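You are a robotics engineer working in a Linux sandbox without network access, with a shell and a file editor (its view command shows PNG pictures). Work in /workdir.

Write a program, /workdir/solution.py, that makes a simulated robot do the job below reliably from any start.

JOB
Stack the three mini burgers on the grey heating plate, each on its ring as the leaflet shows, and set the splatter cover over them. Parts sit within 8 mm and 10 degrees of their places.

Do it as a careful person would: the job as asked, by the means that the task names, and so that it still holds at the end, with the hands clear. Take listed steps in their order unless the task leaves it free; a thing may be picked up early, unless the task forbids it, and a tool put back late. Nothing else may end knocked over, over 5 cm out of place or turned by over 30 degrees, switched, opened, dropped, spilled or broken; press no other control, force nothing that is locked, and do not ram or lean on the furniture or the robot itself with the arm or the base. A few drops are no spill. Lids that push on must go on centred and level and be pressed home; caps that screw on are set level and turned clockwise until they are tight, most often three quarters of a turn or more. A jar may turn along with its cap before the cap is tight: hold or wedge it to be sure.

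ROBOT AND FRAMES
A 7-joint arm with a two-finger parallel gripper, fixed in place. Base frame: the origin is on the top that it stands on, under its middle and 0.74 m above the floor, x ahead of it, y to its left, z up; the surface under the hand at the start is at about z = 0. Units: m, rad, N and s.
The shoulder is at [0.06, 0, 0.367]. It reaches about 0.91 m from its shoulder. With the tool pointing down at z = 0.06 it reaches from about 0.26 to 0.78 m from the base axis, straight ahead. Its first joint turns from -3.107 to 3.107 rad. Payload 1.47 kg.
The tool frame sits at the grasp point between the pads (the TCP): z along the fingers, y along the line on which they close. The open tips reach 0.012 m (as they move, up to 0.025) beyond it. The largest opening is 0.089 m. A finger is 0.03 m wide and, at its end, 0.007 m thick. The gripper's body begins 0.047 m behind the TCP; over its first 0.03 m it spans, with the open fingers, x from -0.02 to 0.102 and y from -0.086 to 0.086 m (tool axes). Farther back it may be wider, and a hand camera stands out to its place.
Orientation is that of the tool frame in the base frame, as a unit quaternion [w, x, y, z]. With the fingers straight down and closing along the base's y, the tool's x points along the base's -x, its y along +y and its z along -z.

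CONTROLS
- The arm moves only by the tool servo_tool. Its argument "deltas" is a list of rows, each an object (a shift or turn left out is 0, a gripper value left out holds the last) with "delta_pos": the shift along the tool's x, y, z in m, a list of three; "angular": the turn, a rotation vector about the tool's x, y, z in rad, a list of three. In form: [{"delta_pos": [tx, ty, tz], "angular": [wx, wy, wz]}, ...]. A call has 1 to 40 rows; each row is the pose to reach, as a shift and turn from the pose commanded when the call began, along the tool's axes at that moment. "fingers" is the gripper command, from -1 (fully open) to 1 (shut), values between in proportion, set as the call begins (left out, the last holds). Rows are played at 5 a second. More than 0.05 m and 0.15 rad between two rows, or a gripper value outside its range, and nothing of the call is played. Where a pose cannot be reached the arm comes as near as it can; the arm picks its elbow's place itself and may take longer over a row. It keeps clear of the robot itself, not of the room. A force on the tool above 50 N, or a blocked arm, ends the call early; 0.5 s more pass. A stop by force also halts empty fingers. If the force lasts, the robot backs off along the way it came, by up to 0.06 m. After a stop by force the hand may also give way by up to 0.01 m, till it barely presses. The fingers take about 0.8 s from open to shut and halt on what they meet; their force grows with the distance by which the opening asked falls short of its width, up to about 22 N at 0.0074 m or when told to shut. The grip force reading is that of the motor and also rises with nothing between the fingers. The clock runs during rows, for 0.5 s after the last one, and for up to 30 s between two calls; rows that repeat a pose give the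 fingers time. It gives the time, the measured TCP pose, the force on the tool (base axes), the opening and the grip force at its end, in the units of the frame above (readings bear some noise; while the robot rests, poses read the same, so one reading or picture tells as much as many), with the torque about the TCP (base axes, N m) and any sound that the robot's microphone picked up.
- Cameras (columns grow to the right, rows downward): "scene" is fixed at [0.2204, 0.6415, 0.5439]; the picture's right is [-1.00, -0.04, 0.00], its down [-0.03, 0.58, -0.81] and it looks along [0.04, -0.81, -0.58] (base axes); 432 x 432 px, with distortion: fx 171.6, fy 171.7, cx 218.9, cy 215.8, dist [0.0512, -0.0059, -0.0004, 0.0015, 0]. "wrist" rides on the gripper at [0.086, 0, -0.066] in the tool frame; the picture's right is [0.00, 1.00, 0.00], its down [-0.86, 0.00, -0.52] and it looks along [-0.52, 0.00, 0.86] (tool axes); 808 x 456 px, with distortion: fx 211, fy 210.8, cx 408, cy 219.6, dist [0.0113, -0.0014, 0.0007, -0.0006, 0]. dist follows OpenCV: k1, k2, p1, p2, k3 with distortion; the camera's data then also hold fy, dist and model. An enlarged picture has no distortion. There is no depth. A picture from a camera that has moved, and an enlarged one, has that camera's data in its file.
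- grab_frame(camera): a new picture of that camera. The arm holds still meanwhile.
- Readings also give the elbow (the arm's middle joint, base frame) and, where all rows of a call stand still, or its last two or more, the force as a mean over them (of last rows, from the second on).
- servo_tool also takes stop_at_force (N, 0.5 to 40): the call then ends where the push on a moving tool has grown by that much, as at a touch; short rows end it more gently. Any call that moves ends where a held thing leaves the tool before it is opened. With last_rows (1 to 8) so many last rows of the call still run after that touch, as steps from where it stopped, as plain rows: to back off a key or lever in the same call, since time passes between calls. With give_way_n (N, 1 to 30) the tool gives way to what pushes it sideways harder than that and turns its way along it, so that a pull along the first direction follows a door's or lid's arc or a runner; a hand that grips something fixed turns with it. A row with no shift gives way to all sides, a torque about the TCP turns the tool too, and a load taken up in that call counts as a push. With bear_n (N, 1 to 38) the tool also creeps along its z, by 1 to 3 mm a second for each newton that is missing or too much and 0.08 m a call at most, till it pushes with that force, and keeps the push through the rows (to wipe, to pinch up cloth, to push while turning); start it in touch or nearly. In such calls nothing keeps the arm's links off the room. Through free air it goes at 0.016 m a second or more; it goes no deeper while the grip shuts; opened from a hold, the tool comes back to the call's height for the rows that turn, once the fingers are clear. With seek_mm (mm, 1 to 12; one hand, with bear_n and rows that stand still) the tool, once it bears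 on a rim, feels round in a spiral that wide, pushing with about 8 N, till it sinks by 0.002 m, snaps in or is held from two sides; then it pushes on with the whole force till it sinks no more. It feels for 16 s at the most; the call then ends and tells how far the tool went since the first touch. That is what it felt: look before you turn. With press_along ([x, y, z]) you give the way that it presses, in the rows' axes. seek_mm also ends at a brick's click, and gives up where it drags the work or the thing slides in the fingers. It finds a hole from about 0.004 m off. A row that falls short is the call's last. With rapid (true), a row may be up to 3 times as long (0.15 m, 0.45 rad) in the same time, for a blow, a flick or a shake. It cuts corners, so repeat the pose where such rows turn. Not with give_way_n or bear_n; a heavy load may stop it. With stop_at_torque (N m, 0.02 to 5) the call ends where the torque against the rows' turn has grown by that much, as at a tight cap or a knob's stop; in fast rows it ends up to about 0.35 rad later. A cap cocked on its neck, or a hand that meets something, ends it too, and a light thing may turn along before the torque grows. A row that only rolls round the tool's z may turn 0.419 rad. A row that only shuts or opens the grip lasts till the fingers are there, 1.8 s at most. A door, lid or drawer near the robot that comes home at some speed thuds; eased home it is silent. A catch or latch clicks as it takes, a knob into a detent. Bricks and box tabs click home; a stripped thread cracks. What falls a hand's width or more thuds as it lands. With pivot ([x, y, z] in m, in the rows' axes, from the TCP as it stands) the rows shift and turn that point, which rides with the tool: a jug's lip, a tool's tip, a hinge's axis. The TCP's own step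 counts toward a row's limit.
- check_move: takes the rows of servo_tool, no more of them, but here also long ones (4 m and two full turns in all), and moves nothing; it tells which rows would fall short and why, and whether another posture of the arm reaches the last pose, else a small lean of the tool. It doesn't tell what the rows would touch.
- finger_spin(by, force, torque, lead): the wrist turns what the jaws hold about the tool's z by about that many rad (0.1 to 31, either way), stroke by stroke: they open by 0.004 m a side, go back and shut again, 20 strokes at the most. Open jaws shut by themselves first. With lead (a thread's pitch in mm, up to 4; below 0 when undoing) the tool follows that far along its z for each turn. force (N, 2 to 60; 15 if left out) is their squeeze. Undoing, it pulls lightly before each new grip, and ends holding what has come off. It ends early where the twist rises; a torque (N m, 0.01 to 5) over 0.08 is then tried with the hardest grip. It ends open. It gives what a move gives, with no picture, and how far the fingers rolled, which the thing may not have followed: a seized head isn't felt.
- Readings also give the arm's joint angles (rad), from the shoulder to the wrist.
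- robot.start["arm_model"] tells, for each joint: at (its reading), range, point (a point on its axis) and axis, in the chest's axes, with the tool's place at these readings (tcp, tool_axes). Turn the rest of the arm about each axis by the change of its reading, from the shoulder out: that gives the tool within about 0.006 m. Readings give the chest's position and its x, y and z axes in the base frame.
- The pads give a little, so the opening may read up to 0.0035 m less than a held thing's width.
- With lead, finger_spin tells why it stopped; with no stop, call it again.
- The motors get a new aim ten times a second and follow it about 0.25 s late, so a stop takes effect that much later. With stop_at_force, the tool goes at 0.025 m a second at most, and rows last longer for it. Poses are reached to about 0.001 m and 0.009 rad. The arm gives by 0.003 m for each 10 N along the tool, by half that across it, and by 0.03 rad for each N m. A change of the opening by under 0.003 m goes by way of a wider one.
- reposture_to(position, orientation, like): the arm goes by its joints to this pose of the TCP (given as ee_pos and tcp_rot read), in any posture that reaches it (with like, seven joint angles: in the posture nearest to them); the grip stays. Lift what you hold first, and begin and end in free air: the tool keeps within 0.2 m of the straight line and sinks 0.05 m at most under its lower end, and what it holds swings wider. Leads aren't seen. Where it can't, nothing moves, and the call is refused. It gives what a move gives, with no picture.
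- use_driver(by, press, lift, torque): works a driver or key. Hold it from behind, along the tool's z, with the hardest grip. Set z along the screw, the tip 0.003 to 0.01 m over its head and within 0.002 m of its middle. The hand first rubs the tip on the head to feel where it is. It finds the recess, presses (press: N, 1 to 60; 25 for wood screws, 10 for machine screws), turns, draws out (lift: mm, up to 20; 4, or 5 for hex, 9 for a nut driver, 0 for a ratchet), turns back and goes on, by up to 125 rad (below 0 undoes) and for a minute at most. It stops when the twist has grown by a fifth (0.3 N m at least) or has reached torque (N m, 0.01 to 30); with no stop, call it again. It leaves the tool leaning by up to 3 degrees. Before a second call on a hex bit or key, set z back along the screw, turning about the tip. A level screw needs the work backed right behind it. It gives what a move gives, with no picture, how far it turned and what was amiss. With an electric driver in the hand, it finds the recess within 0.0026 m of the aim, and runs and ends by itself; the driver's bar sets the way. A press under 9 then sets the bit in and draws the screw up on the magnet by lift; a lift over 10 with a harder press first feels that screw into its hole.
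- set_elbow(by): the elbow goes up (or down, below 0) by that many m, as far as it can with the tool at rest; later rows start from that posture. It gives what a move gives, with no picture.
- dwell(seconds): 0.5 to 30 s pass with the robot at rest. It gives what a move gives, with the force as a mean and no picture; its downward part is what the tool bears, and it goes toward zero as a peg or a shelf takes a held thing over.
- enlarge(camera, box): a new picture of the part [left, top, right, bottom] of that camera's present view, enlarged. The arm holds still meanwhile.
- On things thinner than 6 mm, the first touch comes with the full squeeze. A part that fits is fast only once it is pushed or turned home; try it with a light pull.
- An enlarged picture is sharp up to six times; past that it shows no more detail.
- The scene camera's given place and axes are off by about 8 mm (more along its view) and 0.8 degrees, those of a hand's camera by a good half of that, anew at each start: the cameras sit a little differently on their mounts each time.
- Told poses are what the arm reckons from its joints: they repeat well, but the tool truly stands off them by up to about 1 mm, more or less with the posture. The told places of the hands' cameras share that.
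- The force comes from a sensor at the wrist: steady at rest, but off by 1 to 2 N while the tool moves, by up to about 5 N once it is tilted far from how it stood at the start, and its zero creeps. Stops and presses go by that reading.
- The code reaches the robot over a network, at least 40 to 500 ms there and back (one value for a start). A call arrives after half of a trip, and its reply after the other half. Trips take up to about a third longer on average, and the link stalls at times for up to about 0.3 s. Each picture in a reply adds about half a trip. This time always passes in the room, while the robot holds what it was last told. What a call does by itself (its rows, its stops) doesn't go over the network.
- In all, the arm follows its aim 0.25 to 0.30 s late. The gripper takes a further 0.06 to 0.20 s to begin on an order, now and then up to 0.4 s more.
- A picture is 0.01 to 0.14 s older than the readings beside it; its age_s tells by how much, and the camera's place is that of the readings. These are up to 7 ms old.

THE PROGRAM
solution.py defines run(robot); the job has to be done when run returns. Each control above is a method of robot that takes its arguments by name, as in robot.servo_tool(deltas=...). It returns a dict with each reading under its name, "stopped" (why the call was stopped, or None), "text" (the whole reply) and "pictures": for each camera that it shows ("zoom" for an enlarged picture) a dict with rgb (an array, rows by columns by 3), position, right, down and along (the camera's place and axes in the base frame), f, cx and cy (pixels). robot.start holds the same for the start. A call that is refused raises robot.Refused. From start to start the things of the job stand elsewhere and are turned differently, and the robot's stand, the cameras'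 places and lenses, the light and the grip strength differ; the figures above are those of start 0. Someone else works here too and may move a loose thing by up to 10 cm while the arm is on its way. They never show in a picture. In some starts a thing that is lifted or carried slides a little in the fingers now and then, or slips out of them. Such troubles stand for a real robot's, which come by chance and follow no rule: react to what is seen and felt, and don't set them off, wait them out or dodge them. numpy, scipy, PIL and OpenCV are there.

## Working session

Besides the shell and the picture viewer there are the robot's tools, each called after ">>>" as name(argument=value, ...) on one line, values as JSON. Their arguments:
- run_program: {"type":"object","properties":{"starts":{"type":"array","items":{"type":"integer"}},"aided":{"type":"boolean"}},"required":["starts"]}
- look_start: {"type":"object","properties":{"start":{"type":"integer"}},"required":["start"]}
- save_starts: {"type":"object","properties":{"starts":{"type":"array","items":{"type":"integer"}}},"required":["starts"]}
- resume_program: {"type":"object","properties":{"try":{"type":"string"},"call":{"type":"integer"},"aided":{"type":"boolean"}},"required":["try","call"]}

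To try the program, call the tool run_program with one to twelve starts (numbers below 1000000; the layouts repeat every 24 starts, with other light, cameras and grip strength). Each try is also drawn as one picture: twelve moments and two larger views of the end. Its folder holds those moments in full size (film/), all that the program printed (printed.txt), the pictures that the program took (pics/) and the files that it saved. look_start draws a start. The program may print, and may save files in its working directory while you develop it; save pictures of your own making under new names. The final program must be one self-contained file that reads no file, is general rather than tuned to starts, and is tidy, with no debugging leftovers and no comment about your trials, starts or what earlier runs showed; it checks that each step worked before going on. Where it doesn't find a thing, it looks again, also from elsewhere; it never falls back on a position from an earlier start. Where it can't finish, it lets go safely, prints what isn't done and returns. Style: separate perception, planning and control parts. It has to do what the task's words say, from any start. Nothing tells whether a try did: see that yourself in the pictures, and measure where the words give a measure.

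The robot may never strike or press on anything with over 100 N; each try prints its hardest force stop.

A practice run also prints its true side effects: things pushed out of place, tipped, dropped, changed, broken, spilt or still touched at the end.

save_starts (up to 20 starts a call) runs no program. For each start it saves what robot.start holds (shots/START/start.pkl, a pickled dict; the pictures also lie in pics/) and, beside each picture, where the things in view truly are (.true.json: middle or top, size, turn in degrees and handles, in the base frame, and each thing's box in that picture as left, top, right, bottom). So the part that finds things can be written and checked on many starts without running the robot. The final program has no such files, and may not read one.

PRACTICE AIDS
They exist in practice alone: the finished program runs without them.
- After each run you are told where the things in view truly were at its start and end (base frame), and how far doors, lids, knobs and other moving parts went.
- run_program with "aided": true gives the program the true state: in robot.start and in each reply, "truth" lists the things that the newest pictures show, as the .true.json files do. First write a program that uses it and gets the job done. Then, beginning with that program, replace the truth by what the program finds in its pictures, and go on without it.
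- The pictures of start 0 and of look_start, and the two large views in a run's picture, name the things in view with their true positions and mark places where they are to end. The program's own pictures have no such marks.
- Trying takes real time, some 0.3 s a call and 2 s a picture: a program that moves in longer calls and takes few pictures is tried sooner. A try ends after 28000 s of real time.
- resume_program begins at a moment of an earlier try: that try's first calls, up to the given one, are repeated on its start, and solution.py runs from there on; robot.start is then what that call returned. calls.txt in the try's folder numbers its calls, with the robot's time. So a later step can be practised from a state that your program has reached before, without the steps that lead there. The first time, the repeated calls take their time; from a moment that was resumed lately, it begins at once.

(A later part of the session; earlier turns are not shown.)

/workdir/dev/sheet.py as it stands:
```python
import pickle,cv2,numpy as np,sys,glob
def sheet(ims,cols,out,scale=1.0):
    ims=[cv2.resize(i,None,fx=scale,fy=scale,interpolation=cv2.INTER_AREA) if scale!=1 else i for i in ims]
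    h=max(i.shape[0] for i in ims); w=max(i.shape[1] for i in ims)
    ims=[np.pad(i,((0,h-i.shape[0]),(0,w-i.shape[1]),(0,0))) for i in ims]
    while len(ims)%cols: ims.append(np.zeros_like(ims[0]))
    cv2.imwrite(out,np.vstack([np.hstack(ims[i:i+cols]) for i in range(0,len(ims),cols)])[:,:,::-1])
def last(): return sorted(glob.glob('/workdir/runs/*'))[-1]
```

>>> run_program(starts=[200,201,202,203,204,205,206,207,208,209,210,211], aided=false)

```text
start 200: the program ran to its end; ended at 546 s after 351 calls; force stops 0; side effects: none; picture: runs/026_start200/film.png
truly, at the start (base frame, m): heating plate middle [0.311, -0.204, 0.007], turned -89.0 degrees; mini bun base middle [0.264, 0.004, 0.018], turned 175.0 degrees; mini patty middle [0.216, -0.67, 0.012], turned 71.0 degrees; cheddar square middle [0.414, -0.608, 0.02], turned -90.0 degrees; tomato slice middle [0.528, -0.509, 0.005], turned 67.0 degrees; mini bun top middle [0.317, -0.219, 0.018], turned 144.0 degrees; mini bun base middle [0.55, 0.218, 0.008], turned -104.0 degrees; mini patty middle [0.178, -0.514, 0.012], turned 117.0 degrees; cheddar square middle [0.414, -0.52, 0.02], turned -90.0 degrees; mini patty middle [0.173, -0.277, 0.006], turned -34.0 degrees; mini bun top middle [0.432, 0.126, 0.012], turned -47.0 degrees; mini bun base middle [0.222, 0.137, 0.018], turned -174.0 degrees; chicken fillet middle [0.487, -0.708, 0.008], turned -168.0 degrees; onion ring middle [0.321, -0.556, 0.016], turned 47.0 degrees; cheddar square middle [0.414, -0.432, 0.02], turned -90.0 degrees; mini bun top middle [0.261, 0.257, 0.022], turned -69.0 degrees
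truly, at the end (base frame, m): heating plate middle [0.311, -0.204, 0.007], turned -89.0 degrees; mini bun base middle [0.309, -0.119, 0.014], turned 146.0 degrees; mini patty middle [0.31, -0.202, 0.044], turned 104.0 degrees; cheddar square middle [0.313, -0.29, 0.051], turned -90.0 degrees; tomato slice middle [0.311, -0.119, 0.042], turned 83.0 degrees; mini bun top middle [0.313, -0.29, 0.065], turned 114.0 degrees; mini bun base middle [0.315, -0.291, 0.014], turned -178.0 degrees; mini patty middle [0.31, -0.117, 0.028], turned 74.0 degrees; cheddar square middle [0.31, -0.118, 0.036], turned 1.0 degrees; mini patty middle [0.311, -0.203, 0.028], turned -2.0 degrees; mini bun top middle [0.31, -0.117, 0.059], turned -92.0 degrees; mini bun base middle [0.312, -0.204, 0.014], turned 98.0 degrees; chicken fillet middle [0.313, -0.289, 0.029], turned -153.0 degrees; cheddar square middle [0.312, -0.205, 0.036], turned 1.0 degrees; mini bun top middle [0.311, -0.204, 0.062], turned -158.0 degrees; splatter cover middle [0.311, -0.203, 0.057], turned 91.0 degrees
Done: the three burgers are stacked and covered.

start 201: the program ran to its end; ended at 670 s after 388 calls; force stops 0; side effects: none; picture: runs/026_start201/film.png
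truly, at the start (base frame, m): heating plate middle [0.291, -0.2, 0.007], turned -86.0 degrees; mini bun base middle [0.262, 0.097, 0.018], turned 89.0 degrees; mini patty middle [0.248, -0.521, 0.016], turned 134.0 degrees; cheddar square middle [0.414, -0.608, 0.02], turned -90.0 degrees; tomato slice middle [0.184, -0.644, 0.011], turned -177.0 degrees; mini bun top middle [0.297, -0.107, 0.018], turned 45.0 degrees; mini bun base middle [0.466, 0.016, 0.008], turned 1.0 degrees; mini patty middle [0.115, -0.166, 0.006], turned -32.0 degrees; cheddar square middle [0.414, -0.52, 0.02], turned -90.0 degrees; mini patty middle [0.09, -0.47, 0.006], turned 154.0 degrees; mini bun top middle [0.453, 0.128, 0.012], turned -105.0 degrees; mini bun base middle [0.205, 0.281, 0.018], turned -147.0 degrees; chicken fillet middle [0.278, -0.661, 0.016], turned -131.0 degrees; onion ring middle [0.537, -0.605, 0.006], turned -20.0 degrees; cheddar square middle [0.414, -0.432, 0.02], turned -90.0 degrees; mini bun top middle [0.297, 0.196, 0.022], turned -62.0 degrees
truly, at the end (base frame, m): heating plate middle [0.291, -0.2, 0.007], turned -86.0 degrees; mini bun base middle [0.285, -0.114, 0.014], turned -13.0 degrees; mini patty middle [0.29, -0.199, 0.028], turned -177.0 degrees; cheddar square middle [0.296, -0.285, 0.051], turned -86.0 degrees; tomato slice middle [0.287, -0.114, 0.042], turned 159.0 degrees; mini bun top middle [0.285, -0.114, 0.059], turned 48.0 degrees; mini bun base middle [0.289, -0.199, 0.014], turned -70.0 degrees; mini patty middle [0.285, -0.114, 0.028], turned 1.0 degrees; cheddar square middle [0.286, -0.116, 0.036], turned 89.0 degrees; mini patty middle [0.29, -0.199, 0.044], turned -158.0 degrees; mini bun top middle [0.289,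 -0.198, 0.062], turned -176.0 degrees; mini bun base middle [0.295, -0.286, 0.014], turned 111.0 degrees; chicken fillet middle [0.295, -0.284, 0.029], turned -94.0 degrees; cheddar square middle [0.291, -0.2, 0.036], turned -86.0 degrees; mini bun top middle [0.296, -0.285, 0.065], turned -162.0 degrees; splatter cover middle [0.291, -0.201, 0.057], turned -87.0 degrees
Trouble: the cheddar square is not in the hand.
Trouble: the bun top is not in the hand.
Done: the three burgers are stacked and covered.

start 202: the program ran to its end; ended at 606 s after 385 calls; force stops 0; side effects: none; picture: runs/026_start202/film.png
truly, at the start (base frame, m): heating plate middle [0.292, -0.255, 0.007], turned -90.0 degrees; mini bun base middle [0.503, -0.022, 0.008], turned 179.0 degrees; mini patty middle [0.252, -0.748, 0.014], turned -171.0 degrees; cheddar square middle [0.432, -0.68, 0.02], turned -86.0 degrees; tomato slice middle [0.529, -0.461, 0.005], turned 175.0 degrees; mini bun top middle [0.24, 0.002, 0.022], turned 22.0 degrees; mini bun base middle [0.343, -0.002, 0.018], turned 171.0 degrees; mini patty middle [0.186, -0.49, 0.012], turned 168.0 degrees; cheddar square middle [0.426, -0.592, 0.02], turned -86.0 degrees; mini patty middle [0.292, -0.144, 0.013], turned 180.0 degrees; mini bun top middle [0.402, 0.122, 0.019], turned -157.0 degrees; mini bun base middle [0.277, 0.28, 0.008], turned 99.0 degrees; chicken fillet middle [0.138, -0.293, 0.008], turned 117.0 degrees; onion ring middle [0.079, -0.614, 0.006], turned 72.0 degrees; cheddar square middle [0.42, -0.505, 0.02], turned -86.0 degrees; mini bun top middle [0.38, 0.21, 0.022], turned 17.0 degrees
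truly, at the end (base frame, m): heating plate middle [0.292, -0.255, 0.007], turned -90.0 degrees; mini bun base middle [0.293, -0.256, 0.014], turned 120.0 degrees; mini patty middle [0.29, -0.255, 0.044], turned -173.0 degrees; cheddar square middle [0.291, -0.341, 0.051], turned -91.0 degrees; mini bun top middle [0.291, -0.17, 0.059], turned -15.0 degrees; mini bun base middle [0.292, -0.17, 0.014], turned 125.0 degrees; mini patty middle [0.292, -0.169, 0.028], turned -176.0 degrees; cheddar square middle [0.293, -0.17, 0.036], turned 0.0 degrees; mini patty middle [0.292, -0.255, 0.028], turned -120.0 degrees; mini bun top middle [0.291, -0.255, 0.062], turned 155.0 degrees; mini bun base middle [0.292, -0.341, 0.014], turned -6.0 degrees; chicken fillet middle [0.291, -0.341, 0.029], turned 131.0 degrees; cheddar square middle [0.292, -0.256, 0.036], turned -90.0 degrees; mini bun top middle [0.292, -0.342, 0.065], turned -60.0 degrees; splatter cover middle [0.293, -0.258, 0.057], turned -90.0 degrees; leaflet middle [0.673, -0.263, 0.133], turned -90.0 degrees
Trouble: the bun base is not in the hand.
Done: the three burgers are stacked and covered.

start 203: the program ran to its end; ended at 833 s after 442 calls; force stops 0; side effects: none; picture: runs/026_start203/film.png
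truly, at the start (base frame, m): heating plate middle [0.291, 0.065, 0.007], turned -43.0 degrees; mini bun base middle [0.165, 0.224, 0.018], turned 130.0 degrees; mini patty middle [0.339, -0.009, 0.012], turned 44.0 degrees; cheddar square middle [0.687, -0.102, 0.02], turned -45.0 degrees; tomato slice middle [0.783, 0.01, 0.005], turned 85.0 degrees; mini bun top middle [0.287, 0.354, 0.012], turned 9.0 degrees; mini bun base middle [0.005, 0.249, 0.018], turned 5.0 degrees; mini patty middle [0.676, -0.261, 0.006], turned -104.0 degrees; cheddar square middle [0.625, -0.04, 0.02], turned -45.0 degrees; mini patty middle [0.282, 0.068, 0.012], turned -61.0 degrees; mini bun top middle [0.07, 0.569, 0.012], turned -154.0 degrees; mini bun base middle [-0.045, 0.46, 0.008], turned -4.0 degrees; chicken fillet middle [0.287, -0.112, 0.008], turned 54.0 degrees; onion ring middle [0.45, -0.298, 0.006], turned 112.0 degrees; cheddar square middle [0.563, 0.023, 0.02], turned -45.0 degrees; mini bun top middle [0.214, 0.434, 0.012], turned 110.0 degrees
truly, at the end (base frame, m): heating plate middle [0.291, 0.065, 0.007], turned -43.0 degrees; mini bun base middle [0.229, 0.124, 0.014], turned 72.0 degrees; mini patty middle [0.229, 0.123, 0.028], turned 75.0 degrees; cheddar square middle [0.355, 0.006, 0.051], turned -43.0 degrees; mini bun top middle [0.228, 0.122, 0.059], turned 45.0 degrees; mini bun base middle [0.293, 0.065, 0.014], turned -62.0 degrees; mini patty middle [0.291, 0.064, 0.044], turned -98.0 degrees; cheddar square middle [0.227, 0.122, 0.036], turned 50.0 degrees; mini patty middle [0.291, 0.066, 0.028], turned -72.0 degrees; mini bun top middle [0.355, 0.007, 0.065], turned 117.0 degrees; mini bun base middle [0.354, 0.006, 0.014], turned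 -102.0 degrees; chicken fillet middle [0.354, 0.006, 0.029], turned 116.0 degrees; onion ring middle [0.354, 0.007, 0.043], turned 144.0 degrees; cheddar square middle [0.292, 0.066, 0.036], turned 47.0 degrees; mini bun top middle [0.291, 0.064, 0.062], turned 67.0 degrees; splatter cover middle [0.293, 0.064, 0.057], turned -43.0 degrees
Trouble: the tomato slice is not in the hand.
Trouble: the tomato slice is not where it was.
Trouble: the bun top is not in the hand.
Done: the three burgers are stacked and covered.

start 204: the program ran to its end; ended at 543 s after 358 calls; force stops 0; side effects: none; picture: runs/026_start204/film.png
truly, at the start (base frame, m): heating plate middle [0.293, -0.212, 0.007], turned -92.0 degrees; mini bun base middle [0.283, -0.144, 0.014], turned -130.0 degrees; mini patty middle [0.115, -0.598, 0.006], turned -174.0 degrees; cheddar square middle [0.414, -0.608, 0.02], turned -90.0 degrees; tomato slice middle [0.393, -0.736, 0.005], turned 73.0 degrees; mini bun top middle [0.383, 0.163, 0.022], turned -123.0 degrees; mini bun base middle [0.325, 0.305, 0.008], turned 47.0 degrees; mini patty middle [0.063, -0.415, 0.006], turned 4.0 degrees; cheddar square middle [0.414, -0.52, 0.02], turned -90.0 degrees; mini patty middle [0.176, -0.333, 0.006], turned 76.0 degrees; mini bun top middle [0.454, 0.044, 0.012], turned -144.0 degrees; mini bun base middle [0.268, 0.018, 0.018], turned -149.0 degrees; chicken fillet middle [0.266, -0.325, 0.016], turned -170.0 degrees; onion ring middle [0.533, -0.654, 0.006], turned -146.0 degrees; cheddar square middle [0.414, -0.432, 0.02], turned -90.0 degrees; mini bun top middle [0.489, 0.251, 0.012], turned -103.0 degrees
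truly, at the end (base frame, m): heating plate middle [0.293, -0.212, 0.007], turned -92.0 degrees; mini bun base middle [0.295, -0.127, 0.014], turned -147.0 degrees; mini patty middle [0.293, -0.212, 0.044], turned -56.0 degrees; cheddar square middle [0.291, -0.298, 0.051], turned -92.0 degrees; tomato slice middle [0.295, -0.126, 0.042], turned 161.0 degrees; mini bun top middle [0.292, -0.213, 0.062], turned 160.0 degrees; mini bun base middle [0.29, -0.299, 0.014], turned -45.0 degrees; mini patty middle [0.295, -0.127, 0.028], turned 107.0 degrees; cheddar square middle [0.296, -0.126, 0.036], turned -4.0 degrees; mini patty middle [0.292, -0.212, 0.028], turned 74.0 degrees; mini bun top middle [0.295, -0.126, 0.059], turned -176.0 degrees; mini bun base middle [0.293, -0.212, 0.014], turned 166.0 degrees; chicken fillet middle [0.291, -0.297, 0.029], turned 145.0 degrees; cheddar square middle [0.293, -0.213, 0.036], turned -1.0 degrees; mini bun top middle [0.29, -0.299, 0.065], turned 179.0 degrees; splatter cover middle [0.292, -0.211, 0.057], turned -92.0 degrees
Done: the three burgers are stacked and covered.

start 205: the program ran to its end; ended at 514 s after 330 calls; force stops 0; side effects: none; picture: runs/026_start205/film.png
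truly, at the start (base frame, m): heating plate middle [0.273, -0.05, 0.007], turned -90.0 degrees; mini bun base middle [0.387, 0.031, 0.008], turned 92.0 degrees; mini patty middle [0.119, -0.435, 0.006], turned 106.0 degrees; cheddar square middle [0.414, -0.458, 0.02], turned -90.0 degrees; tomato slice middle [0.327, -0.293, 0.015], turned -64.0 degrees; mini bun top middle [0.251, 0.215, 0.022], turned 48.0 degrees; mini bun base middle [0.157, 0.386, 0.018], turned 20.0 degrees; mini patty middle [0.129, -0.275, 0.006], turned 81.0 degrees; cheddar square middle [0.414, -0.37, 0.02], turned -90.0 degrees; mini patty middle [0.564, -0.266, 0.006], turned -4.0 degrees; mini bun top middle [0.5, 0.24, 0.012], turned -15.0 degrees; mini bun base middle [0.159, 0.195, 0.018], turned -77.0 degrees; chicken fillet middle [0.153, -0.18, 0.008], turned 29.0 degrees; onion ring middle [0.408, -0.167, 0.006], turned -81.0 degrees; cheddar square middle [0.414, -0.282, 0.02], turned -90.0 degrees; mini bun top middle [0.292, 0.421, 0.018], turned -121.0 degrees
truly, at the end (base frame, m): heating plate middle [0.273, -0.05, 0.007], turned -90.0 degrees; mini bun base middle [0.273, 0.036, 0.014], turned 78.0 degrees; mini patty middle [0.272, -0.05, 0.044], turned 152.0 degrees; cheddar square middle [0.273, -0.137, 0.051], turned 2.0 degrees; mini bun top middle [0.273, 0.037, 0.059], turned 4.0 degrees; mini bun base middle [0.274, -0.136, 0.014], turned -56.0 degrees; mini patty middle [0.273, -0.05, 0.028], turned 141.0 degrees; cheddar square middle [0.273, 0.036, 0.036], turned -1.0 degrees; mini patty middle [0.273, 0.036, 0.028], turned 40.0 degrees; mini bun top middle [0.272, -0.05, 0.062], turned -105.0 degrees; mini bun base middle [0.274, -0.05, 0.014],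 turned -107.0 degrees; chicken fillet middle [0.274, -0.137, 0.029], turned 74.0 degrees; cheddar square middle [0.274, -0.051, 0.036], turned 3.0 degrees; mini bun top middle [0.273, -0.136, 0.065], turned 137.0 degrees; splatter cover middle [0.276, -0.051, 0.057], turned -90.0 degrees; leaflet middle [0.67, 0.018, 0.133], turned -91.0 degrees
Done: the three burgers are stacked and covered.

start 206: the program ran to its end; ended at 639 s after 419 calls; force stops 0; side effects: none; picture: runs/026_start206/film.png
truly, at the start (base frame, m): heating plate middle [0.263, -0.053, 0.007], turned -92.0 degrees; mini bun base middle [0.268, -0.074, 0.014], turned -117.0 degrees; mini patty middle [0.457, -0.551, 0.006], turned 16.0 degrees; cheddar square middle [0.414, -0.458, 0.02], turned -90.0 degrees; tomato slice middle [0.126, -0.478, 0.005], turned -134.0 degrees; mini bun top middle [0.224, 0.319, 0.022], turned -147.0 degrees; mini bun base middle [0.384, 0.413, 0.008], turned -56.0 degrees; mini patty middle [0.289, -0.382, 0.016], turned 169.0 degrees; cheddar square middle [0.414, -0.37, 0.02], turned -90.0 degrees; mini patty middle [0.298, -0.232, 0.016], turned -63.0 degrees; mini bun top middle [0.171, 0.402, 0.022], turned -9.0 degrees; mini bun base middle [0.16, 0.185, 0.018], turned 103.0 degrees; chicken fillet middle [0.122, -0.256, 0.008], turned -11.0 degrees; onion ring middle [0.601, -0.343, 0.006], turned 10.0 degrees; cheddar square middle [0.414, -0.282, 0.02], turned -90.0 degrees; mini bun top middle [0.432, 0.32, 0.012], turned -16.0 degrees
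truly, at the end (base frame, m): heating plate middle [0.263, -0.053, 0.007], turned -92.0 degrees; mini bun base middle [0.265, -0.053, 0.014], turned -149.0 degrees; mini patty middle [0.263, -0.052, 0.044], turned 59.0 degrees; cheddar square middle [0.26, -0.137, 0.051], turned -3.0 degrees; mini bun top middle [0.267, 0.033, 0.059], turned 165.0 degrees; mini bun base middle [0.262, -0.141, 0.014], turned -148.0 degrees; mini patty middle [0.267, 0.033, 0.028], turned -118.0 degrees; cheddar square middle [0.267, 0.033, 0.036], turned -3.0 degrees; mini patty middle [0.265, -0.052, 0.028], turned -19.0 degrees; mini bun top middle [0.26, -0.139, 0.065], turned -115.0 degrees; mini bun base middle [0.266, 0.035, 0.014], turned 146.0 degrees; chicken fillet middle [0.26, -0.139, 0.029], turned 47.0 degrees; cheddar square middle [0.265, -0.053, 0.036], turned -2.0 degrees; mini bun top middle [0.262, -0.052, 0.062], turned -3.0 degrees; splatter cover middle [0.264, -0.053, 0.057], turned -92.0 degrees; leaflet middle [0.642, 0.042, 0.133], turned -95.0 degrees
Trouble: the tomato slice is not in the hand.
Done: the three burgers are stacked and covered.

start 207: the program ran to its end; ended at 574 s after 347 calls; force stops 0; side effects: none; picture: runs/026_start207/film.png
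truly, at the start (base frame, m): heating plate middle [0.282, 0.141, 0.007], turned -96.0 degrees; mini bun base middle [0.175, 0.562, 0.018], turned 151.0 degrees; mini patty middle [0.575, -0.187, 0.006], turned -135.0 degrees; cheddar square middle [0.414, -0.258, 0.02], turned -90.0 degrees; tomato slice middle [0.269, -0.157, 0.015], turned -19.0 degrees; mini bun top middle [0.469, 0.588, 0.012], turned 173.0 degrees; mini bun base middle [0.097, 0.416, 0.018], turned -41.0 degrees; mini patty middle [0.431, -0.399, 0.006], turned -112.0 degrees; cheddar square middle [0.414, -0.17, 0.02], turned -90.0 degrees; mini patty middle [0.233, -0.37, 0.006], turned 86.0 degrees; mini bun top middle [0.387, 0.552, 0.012], turned -173.0 degrees; mini bun base middle [0.192, 0.401, 0.018], turned 18.0 degrees; chicken fillet middle [0.328, -0.082, 0.018], turned -90.0 degrees; onion ring middle [0.084, -0.216, 0.006], turned 4.0 degrees; cheddar square middle [0.414, -0.082, 0.02], turned -90.0 degrees; mini bun top middle [0.451, 0.467, 0.012], turned 175.0 degrees
truly, at the end (base frame, m): heating plate middle [0.282, 0.141, 0.007], turned -96.0 degrees; mini bun base middle [0.274, 0.056, 0.014], turned 87.0 degrees; mini patty middle [0.281, 0.141, 0.028], turned -82.0 degrees; cheddar square middle [0.275, 0.056, 0.051], turned -6.0 degrees; tomato slice middle [0.293, 0.229, 0.042], turned 79.0 degrees; mini bun top middle [0.273, 0.056, 0.065], turned 152.0 degrees; mini bun base middle [0.281, 0.141, 0.014], turned -91.0 degrees; mini patty middle [0.282, 0.141, 0.044], turned -42.0 degrees; cheddar square middle [0.29, 0.227, 0.036], turned 84.0 degrees; mini patty middle [0.29, 0.227, 0.028], turned -175.0 degrees; mini bun top middle [0.282, 0.142, 0.062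], turned -163.0 degrees; mini bun base middle [0.291, 0.227, 0.014], turned -2.0 degrees; chicken fillet middle [0.274, 0.056, 0.029], turned -51.0 degrees; cheddar square middle [0.282, 0.143, 0.036], turned 83.0 degrees; mini bun top middle [0.291, 0.227, 0.059], turned 125.0 degrees; splatter cover middle [0.282, 0.141, 0.057], turned -96.0 degrees
Done: the three burgers are stacked and covered.

start 208: the program ran to its end; ended at 1223 s after 652 calls; force stops 0; side effects: none; picture: runs/026_start208/film.png
truly, at the start (base frame, m): heating plate middle [0.242, 0.061, 0.007], turned -93.0 degrees; mini bun base middle [0.269, 0.56, 0.008], turned -75.0 degrees; mini patty middle [0.533, -0.425, 0.006], turned 137.0 degrees; cheddar square middle [0.414, -0.358, 0.02], turned -90.0 degrees; tomato slice middle [0.288, -0.334, 0.015], turned 146.0 degrees; mini bun top middle [0.511, 0.294, 0.012], turned 106.0 degrees; mini bun base middle [0.226, 0.093, 0.014], turned 132.0 degrees; mini patty middle [0.237, -0.039, 0.012], turned 77.0 degrees; cheddar square middle [0.414, -0.27, 0.02], turned -90.0 degrees; mini patty middle [0.111, -0.405, 0.006], turned 13.0 degrees; mini bun top middle [0.221, 0.366, 0.022], turned -122.0 degrees; mini bun base middle [0.168, 0.497, 0.018], turned 121.0 degrees; chicken fillet middle [0.203, -0.258, 0.018], turned -112.0 degrees; onion ring middle [0.507, -0.257, 0.006], turned -50.0 degrees; cheddar square middle [0.414, -0.182, 0.02], turned -90.0 degrees; mini bun top middle [0.428, 0.442, 0.012], turned -107.0 degrees
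truly, at the end (base frame, m): heating plate middle [0.242, 0.061, 0.007], turned -93.0 degrees; mini bun base middle [0.238, -0.025, 0.014], turned -150.0 degrees; mini patty middle [0.242, 0.06, 0.044], turned -165.0 degrees; cheddar square middle [0.238, -0.026, 0.051], turned -3.0 degrees; tomato slice middle [0.248, 0.147, 0.042], turned -143.0 degrees; mini bun top middle [0.241, 0.061, 0.062], turned 26.0 degrees; mini bun base middle [0.244, 0.062, 0.014], turned 158.0 degrees; mini patty middle [0.241, 0.06, 0.028], turned 179.0 degrees; cheddar square middle [0.248, 0.146, 0.036], turned -3.0 degrees; mini patty middle [0.247, 0.146, 0.028], turned 115.0 degrees; mini bun top middle [0.248, 0.147, 0.059], turned -169.0 degrees; mini bun base middle [0.25, 0.147, 0.014], turned 60.0 degrees; chicken fillet middle [0.238, -0.025, 0.029], turned -56.0 degrees; onion ring middle [0.236, -0.025, 0.043], turned -66.0 degrees; cheddar square middle [0.243, 0.06, 0.036], turned -4.0 degrees; mini bun top middle [0.236, -0.025, 0.065], turned 129.0 degrees
Trouble: the hand does not get where it should.
Trouble: the bun top met something on its way down.
Trouble: the splatter cover is not in the hand.
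Trouble: the splatter cover is not where it was.
Trouble: there is no way to grip the splatter cover.
Trouble: there is no way to grip the splatter cover.
Trouble: there is no way to grip the splatter cover.
Trouble: there is no way to grip the splatter cover.
Trouble: there is no way to grip the splatter cover.
Not done: the cover is not in its place.

start 209: the program ran to its end; ended at 478 s after 326 calls; force stops 0; side effects: none; picture: runs/026_start209/film.png
truly, at the start (base frame, m): heating plate middle [0.294, -0.207, 0.007], turned -84.0 degrees; mini bun base middle [0.163, -0.018, 0.017], turned -100.0 degrees; mini patty middle [0.117, -0.501, 0.006], turned -105.0 degrees; cheddar square middle [0.414, -0.608, 0.02], turned -90.0 degrees; tomato slice middle [0.322, -0.437, 0.015], turned -91.0 degrees; mini bun top middle [0.422, 0.192, 0.012], turned 143.0 degrees; mini bun base middle [0.259, 0.014, 0.018], turned 73.0 degrees; mini patty middle [0.081, -0.25, 0.006], turned -179.0 degrees; cheddar square middle [0.414, -0.52, 0.02], turned -90.0 degrees; mini patty middle [0.165, -0.275, 0.006], turned 12.0 degrees; mini bun top middle [0.246, 0.093, 0.022], turned -99.0 degrees; mini bun base middle [0.297, 0.304, 0.008], turned -65.0 degrees; chicken fillet middle [0.217, -0.517, 0.018], turned 90.0 degrees; onion ring middle [0.142, -0.606, 0.006], turned 167.0 degrees; cheddar square middle [0.414, -0.432, 0.02], turned -90.0 degrees; mini bun top middle [0.474, 0.027, 0.012], turned 177.0 degrees
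truly, at the end (base frame, m): heating plate middle [0.294, -0.207, 0.007], turned -84.0 degrees; mini bun base middle [0.296, -0.209, 0.014], turned -150.0 degrees; mini patty middle [0.294, -0.206, 0.044], turned -53.0 degrees; cheddar square middle [0.304, -0.293, 0.051], turned -84.0 degrees; tomato slice middle [0.286, -0.123, 0.042], turned -71.0 degrees; mini bun top middle [0.303, -0.293, 0.065], turned 74.0 degrees; mini bun base middle [0.286, -0.123, 0.014], turned 63.0 degrees; mini patty middle [0.285, -0.121, 0.028], turned -112.0 degrees; cheddar square middle [0.285, -0.122, 0.036], turned 5.0 degrees; mini patty middle [0.294, -0.207, 0.028], turned 43.0 degrees; mini bun top middle [0.284, -0.122, 0.059], turned -143.0 degrees; mini bun base middle [0.305, -0.293, 0.014], turned -148.0 degrees; chicken fillet middle [0.303, -0.292, 0.029], turned 127.0 degrees; cheddar square middle [0.293, -0.205, 0.036], turned -86.0 degrees; mini bun top middle [0.294, -0.207, 0.062], turned 77.0 degrees; splatter cover middle [0.296, -0.209, 0.057], turned -84.0 degrees
Done: the three burgers are stacked and covered.

start 210: the program ran to its end; ended at 628 s after 400 calls; force stops 0; side effects: none; picture: runs/026_start210/film.png
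truly, at the start (base frame, m): heating plate middle [0.25, 0.136, 0.007], turned -97.0 degrees; mini bun base middle [0.41, 0.641, 0.008], turned 17.0 degrees; mini patty middle [0.326, -0.204, 0.016], turned -123.0 degrees; cheddar square middle [0.414, -0.258, 0.02], turned -90.0 degrees; tomato slice middle [0.225, 0.029, 0.011], turned 61.0 degrees; mini bun top middle [0.265, 0.384, 0.022], turned -10.0 degrees; mini bun base middle [0.284, 0.199, 0.016], turned 33.0 degrees; mini patty middle [0.135, -0.192, 0.006], turned -70.0 degrees; cheddar square middle [0.414, -0.17, 0.02], turned -90.0 degrees; mini patty middle [0.368, -0.371, 0.006], turned 90.0 degrees; mini bun top middle [0.439, 0.398, 0.012], turned -157.0 degrees; mini bun base middle [0.427, 0.538, 0.008], turned 8.0 degrees; chicken fillet middle [0.217, -0.183, 0.018], turned -171.0 degrees; onion ring middle [0.641, -0.132, 0.006], turned 23.0 degrees; cheddar square middle [0.414, -0.082, 0.02], turned -90.0 degrees; mini bun top middle [0.242, 0.489, 0.022], turned -78.0 degrees
truly, at the end (base frame, m): heating plate middle [0.25, 0.136, 0.007], turned -97.0 degrees; mini bun base middle [0.24, 0.05, 0.014], turned -21.0 degrees; mini patty middle [0.259, 0.221, 0.028], turned -41.0 degrees; cheddar square middle [0.24, 0.05, 0.051], turned 81.0 degrees; tomato slice middle [0.262, 0.223, 0.042], turned 52.0 degrees; mini bun top middle [0.259, 0.222, 0.059], turned -32.0 degrees; mini bun base middle [0.26, 0.22, 0.014], turned 71.0 degrees; mini patty middle [0.249, 0.136, 0.028], turned 43.0 degrees; cheddar square middle [0.26, 0.222, 0.036], turned 87.0 degrees; mini patty middle [0.25, 0.136, 0.044], turned -172.0 degrees; mini bun top middle [0.25, 0.137, 0.062], turned -162.0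 degrees; mini bun base middle [0.25, 0.136, 0.014], turned -15.0 degrees; chicken fillet middle [0.239, 0.051, 0.029], turned -132.0 degrees; onion ring middle [0.239, 0.051, 0.043], turned 46.0 degrees; cheddar square middle [0.249, 0.136, 0.036], turned -7.0 degrees; mini bun top middle [0.24, 0.05, 0.065], turned -70.0 degrees
Done: the three burgers are stacked and covered.

start 211: the program ran to its end; ended at 541 s after 374 calls; force stops 0; side effects: none; picture: runs/026_start211/film.png
truly, at the start (base frame, m): heating plate middle [0.293, -0.142, 0.007], turned -91.0 degrees; mini bun base middle [0.289, -0.093, 0.014], turned 3.0 degrees; mini patty middle [0.592, -0.55, 0.006], turned 66.0 degrees; cheddar square middle [0.414, -0.558, 0.02], turned -90.0 degrees; tomato slice middle [0.311, -0.241, 0.011], turned 97.0 degrees; mini bun top middle [0.282, 0.166, 0.022], turned -144.0 degrees; mini bun base middle [0.357, 0.218, 0.018], turned -88.0 degrees; mini patty middle [0.044, -0.375, 0.006], turned 159.0 degrees; cheddar square middle [0.414, -0.47, 0.02], turned -90.0 degrees; mini patty middle [0.276, -0.693, 0.006], turned -52.0 degrees; mini bun top middle [0.435, 0.068, 0.012], turned -49.0 degrees; mini bun base middle [0.269, 0.067, 0.018], turned 120.0 degrees; chicken fillet middle [0.242, -0.348, 0.018], turned 59.0 degrees; onion ring middle [0.29, -0.444, 0.016], turned 46.0 degrees; cheddar square middle [0.414, -0.382, 0.02], turned -90.0 degrees; mini bun top middle [0.285, 0.318, 0.022], turned -59.0 degrees
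truly, at the end (base frame, m): heating plate middle [0.293, -0.143, 0.007], turned -91.0 degrees; mini bun base middle [0.294, -0.056, 0.014], turned 2.0 degrees; mini patty middle [0.293, -0.057, 0.028], turned 126.0 degrees; cheddar square middle [0.293, -0.229, 0.051], turned -91.0 degrees; mini bun top middle [0.293, -0.142, 0.062], turned 138.0 degrees; mini bun base middle [0.29, -0.228, 0.014], turned -150.0 degrees; mini patty middle [0.291, -0.142, 0.028], turned -141.0 degrees; cheddar square middle [0.295, -0.057, 0.036], turned -1.0 degrees; mini patty middle [0.292, -0.144, 0.044], turned 82.0 degrees; mini bun top middle [0.295, -0.057, 0.059], turned -50.0 degrees; mini bun base middle [0.293, -0.143, 0.014], turned 73.0 degrees; chicken fillet middle [0.291, -0.228, 0.029], turned 74.0 degrees; cheddar square middle [0.292, -0.143, 0.036], turned 2.0 degrees; mini bun top middle [0.291, -0.229, 0.065], turned 165.0 degrees; splatter cover middle [0.293, -0.143, 0.057], turned -92.0 degrees; leaflet middle [0.64, -0.127, 0.133], turned -99.0 degrees
Trouble: the bun top is not in the hand.
Done: the three burgers are stacked and covered.
```

View /workdir/runs/026_start208/film.png

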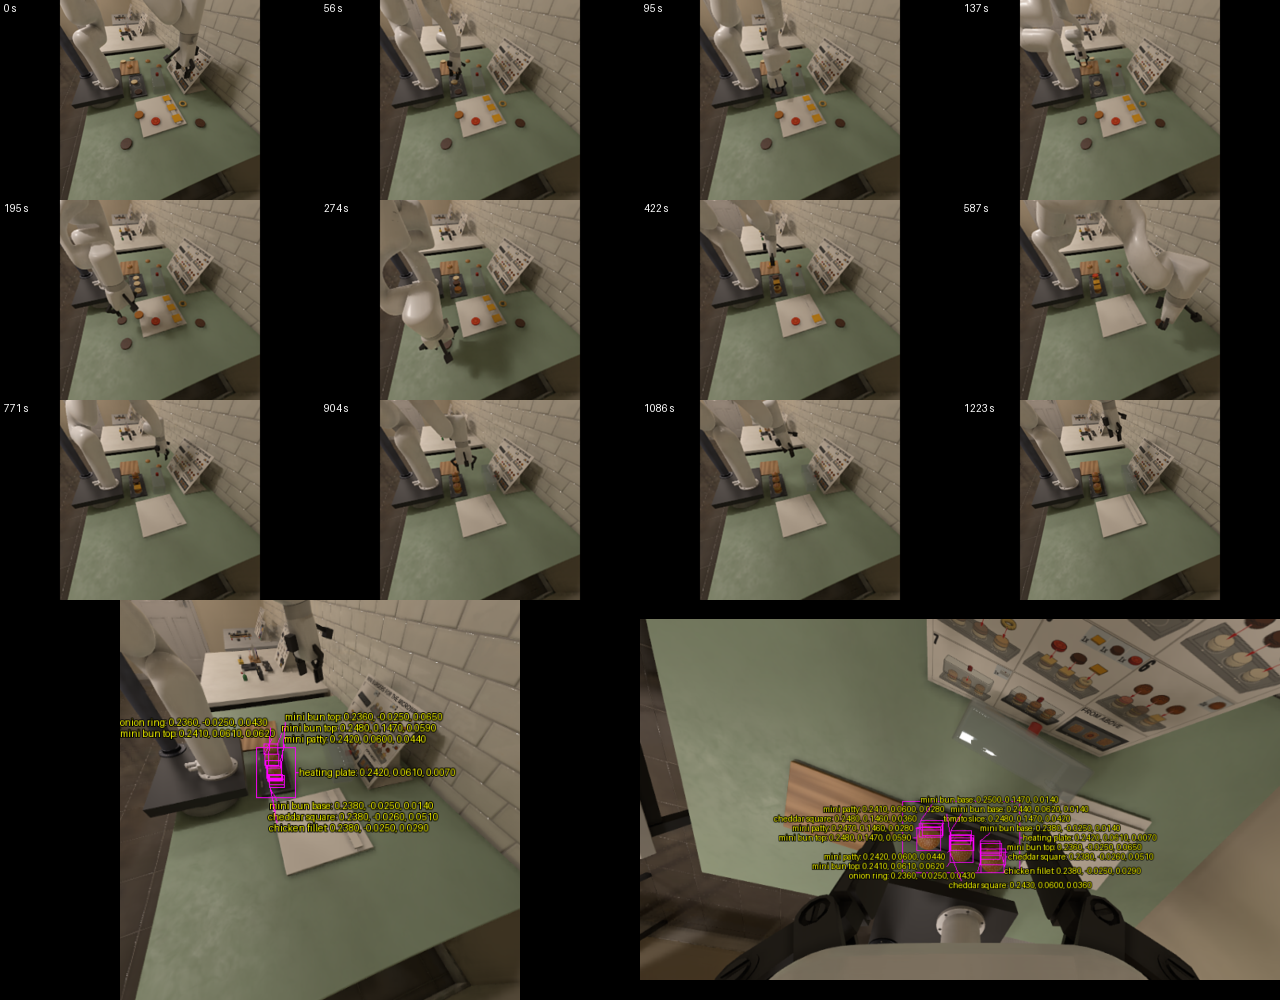

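View /workdir/runs/026_start210/film.png

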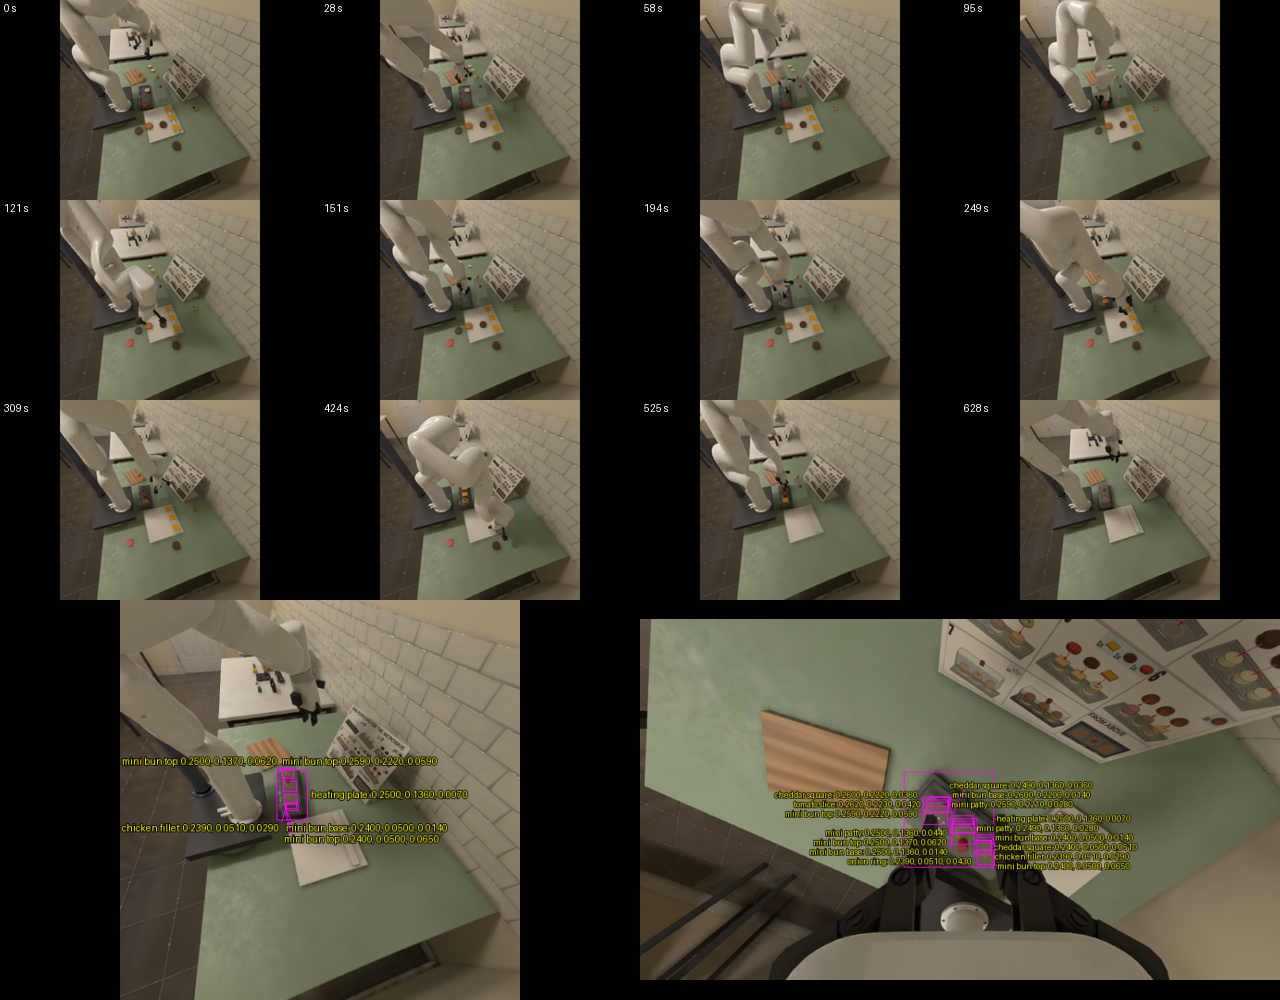

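```bash
cd /workdir; cp solution.py dev/sol_026_final.py; ls runs/026_start208 runs/026_start208/pics | head -20; ls runs/026_start208/pics | tail -5; wc -l runs/026_start208/calls.txt; head -c 600 runs/026_start208/calls.txt; cat dev/calls.py; cat dev/load.py
```

```text
runs/026_start208:
calls.txt
film
film.png
pics
printed.txt
solution.py

runs/026_start208/pics:
000_scene.json
000_scene.png
000_wrist.json
000_wrist.png
005_wrist.json
005_wrist.png
007_wrist.json
007_wrist.png
009_wrist.json
009_wrist.png
012_wrist.json
703_wrist.png
705_wrist.json
705_wrist.png
707_wrist.json
707_wrist.png
649 runs/026_start208/calls.txt
1 0.8 s servo_tool
2 4.7 s reposture_to
3 6.6 s reposture_to
4 6.8 s grab_frame
5 8.6 s reposture_to
6 8.7 s grab_frame
7 11.2 s reposture_to
8 11.4 s grab_frame
9 13.2 s reposture_to
10 13.4 s grab_frame
11 15.9 s reposture_to
12 16.0 s grab_frame
13 23.0 s reposture_to
14 24.4 s reposture_to
15 24.6 s grab_frame
16 27.4 s reposture_to
17 27.6 s grab_frame
18 30.5 s reposture_to
19 30.6 s grab_frame
20 33.5 s reposture_to
21 33.7 s grab_frame
22 49.0 s reposture_to
23 49.2 s grab_frame
24 51.8 s servo_tool
25 53.2 s servo_tool
26 53.4 s grab_frame
27 55.6 s servo_tool
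28 59.1 s servo_tool
29 exec(open('/workdir/dev/load.py').read())
run,lo,hi=sys.argv[1],int(sys.argv[2]),int(sys.argv[3])
L=pickle.load(open(glob.glob('/workdir/runs/%s/replay.pkl'%run)[0],'rb'))
for i,(n,k,r) in list(enumerate(L))[lo:hi+1]:
    if not isinstance(r,dict): print(i,n,'REFUSED',r[:70],np.round(k.get('position',[]),3),np.round(k.get('like',[]),2)); continue
    if 'width' not in r: print(i,n); continue
    print(i,n[:6],len(k.get('deltas',[])) or '','ask %.1f'%((1-k['fingers'])*44.5) if 'fingers' in k else '','t %.0f'%r['time_s'],np.round(r['ee_pos'],3),'q',np.round(r['joint angles'],2),'w %.1f/%.1f'%(r['width']*1e3,r['grip_force']),('want %s like %s'%(np.round(k['position'],3),np.round(k['like'],2))) if 'like' in k and (np.abs(np.array(k['like'])-r['joint angles']).max()>.15 or np.abs(np.array(k['position'])-r['ee_pos']).max()>.003) else '',(r['stopped'] or '')[:60])
"""exec all of src/*.py into one namespace; helpers for logs"""
import sys,glob,pickle,json,os,time
sys.path.insert(0,'/workdir/dev')
for _f in sorted(glob.glob('/workdir/src/*.py')): exec(compile(open(_f).read(),_f,'exec'))
from sheet import sheet
np.set_printoptions(precision=4,suppress=True,linewidth=170)
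def qpose(p,q):
    T=np.eye(4); T[:3,:3]=Rotation.from_quat([q[1],q[2],q[3],q[0]]).as_matrix(); T[:3,3]=p; return T
NAMES={'mini bun base':BASE,'mini bun top':TOP,'mini patty':PATTY,'chicken fillet':CHICKEN,'onion ring':ONION,'tomato slice':TOMATO,'cheddar square':CHEDDAR,'heating plate':PLATE,'splatter cover':COVER,'bun board':BUN_BOARD,'fillings board':FILLING_BOARD,'leaflet':LEAFLET}
def true_thing(t):
    k=NAMES.get(t['name'])
    if k is None: return None
    c=t['centre']; z=c[2]-k.height/2 if k in PARTS else (0 if c[2]-t['size'][2]/2<0.002 else c[2]-t['size'][2]/2)
    if k in PARTS and t['tilt']==0:
        for s in (0,.006,.01,.018): 
            if abs(z-s)<.0008: z=s
    T=level_pose(c[0],c[1],z,np.radians(t['yaw']))
    if k is LEAFLET: T=T@make_pose((0,-0.096,0))
    th=Thing(k,T); th.tilt=t['tilt']; th.centre=np.array(c); return th
def old_log(d):
    for p,m,ref in pickle.load(open('/workdir/dev/ds.pkl','rb')):
        if d in p:
            L=pickle.load(open('/workdir/'+p,'rb')); cam=Camera(); cam.mount=make_pose(m[:3],m[3:]); V=[]
            for q in L:
                v=View(cam,q,qpose(q['ee'],q['rot']),q['width']); v.tag=q['tag']; v.truth=[x for x in map(true_thing,q['truth'] or []) if x]; V.append(v)
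            cam.balance([v for v in V if v.tag=='survey']); return V
OLD=['009_start0/','009_start7/','009_start10/','009_start20/','009_start22/','006_start0/','008_start0/']
def u8(v,gain=1.0): return np.clip(v.rgb*gain,0,255).astype(np.uint8)
def crop(v,centre,half=0.045,size=260,draw=(),dots=(),gain=1.2):
    c,d=v.project(np.array([centre])); c=c[0]; h=half*v.focus[0]/d[0]; s=size/2/h
    im=cv2.warpAffine(u8(v,gain),np.array([[s,0,size/2-s*c[0]],[0,s,size/2-s*c[1]]]),(size,size),flags=cv2.INTER_CUBIC)
    for P,col in draw:
        uv=((v.project(P)[0]-c)*s+size/2); cv2.polylines(im,[cv2.convexHull(np.clip(uv*8,-1e6,1e6).astype(np.int32))],True,col,1,cv2.LINE_AA,3)
    for uv,col in dots:
        for p in (uv-c)*s+size/2: cv2.circle(im,(int(p[0]),int(p[1])),1,col,-1)
    return im
import re
def replay(run,mount=None):
    """list of (control,args,reply); views dict by call number"""
    d=sorted(glob.glob('/workdir/runs/%s*'%run))[0] if not run.startswith('/') else run
    L=pickle.load(open(d+'/replay.pkl','rb')); cam=Camera()
    if mount is None:
        m=re.search(r'mount \[(.*?)\] \[(.*?)\]',open(d+'/dev.txt').read())
        if m: cam.mount=make_pose([float(x) for x in m[1].split()],[float(x) for x in m[2].split()])
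    else: cam.mount=mount
    class Lazy(dict):
        def __missing__(s,i):
            rep=L[i][2]; p=dict(rep['pictures']['wrist']); p['rgb']=cv2.imdecode(p['rgb'],1)
            st=next(L[j][2] for j in range(i,-1,-1) if isinstance(L[j][2],dict) and 'ee_pos' in L[j][2])
            v=View(cam,p,qpose(st['ee_pos'],st['tcp_rot']),st['width']); v.n=i; v.state=st
            v.truth=[x for x in map(true_thing,rep.get('truth') or []) if x]; s[i]=v; return v
    V=Lazy(); V.ids=[i for i,(n,k,r) in enumerate(L) if n=='grab_frame']; V.cam=cam
    cam.balance([V[i] for i in V.ids[:5]]); cam.calibrated=True
    return L,V
```

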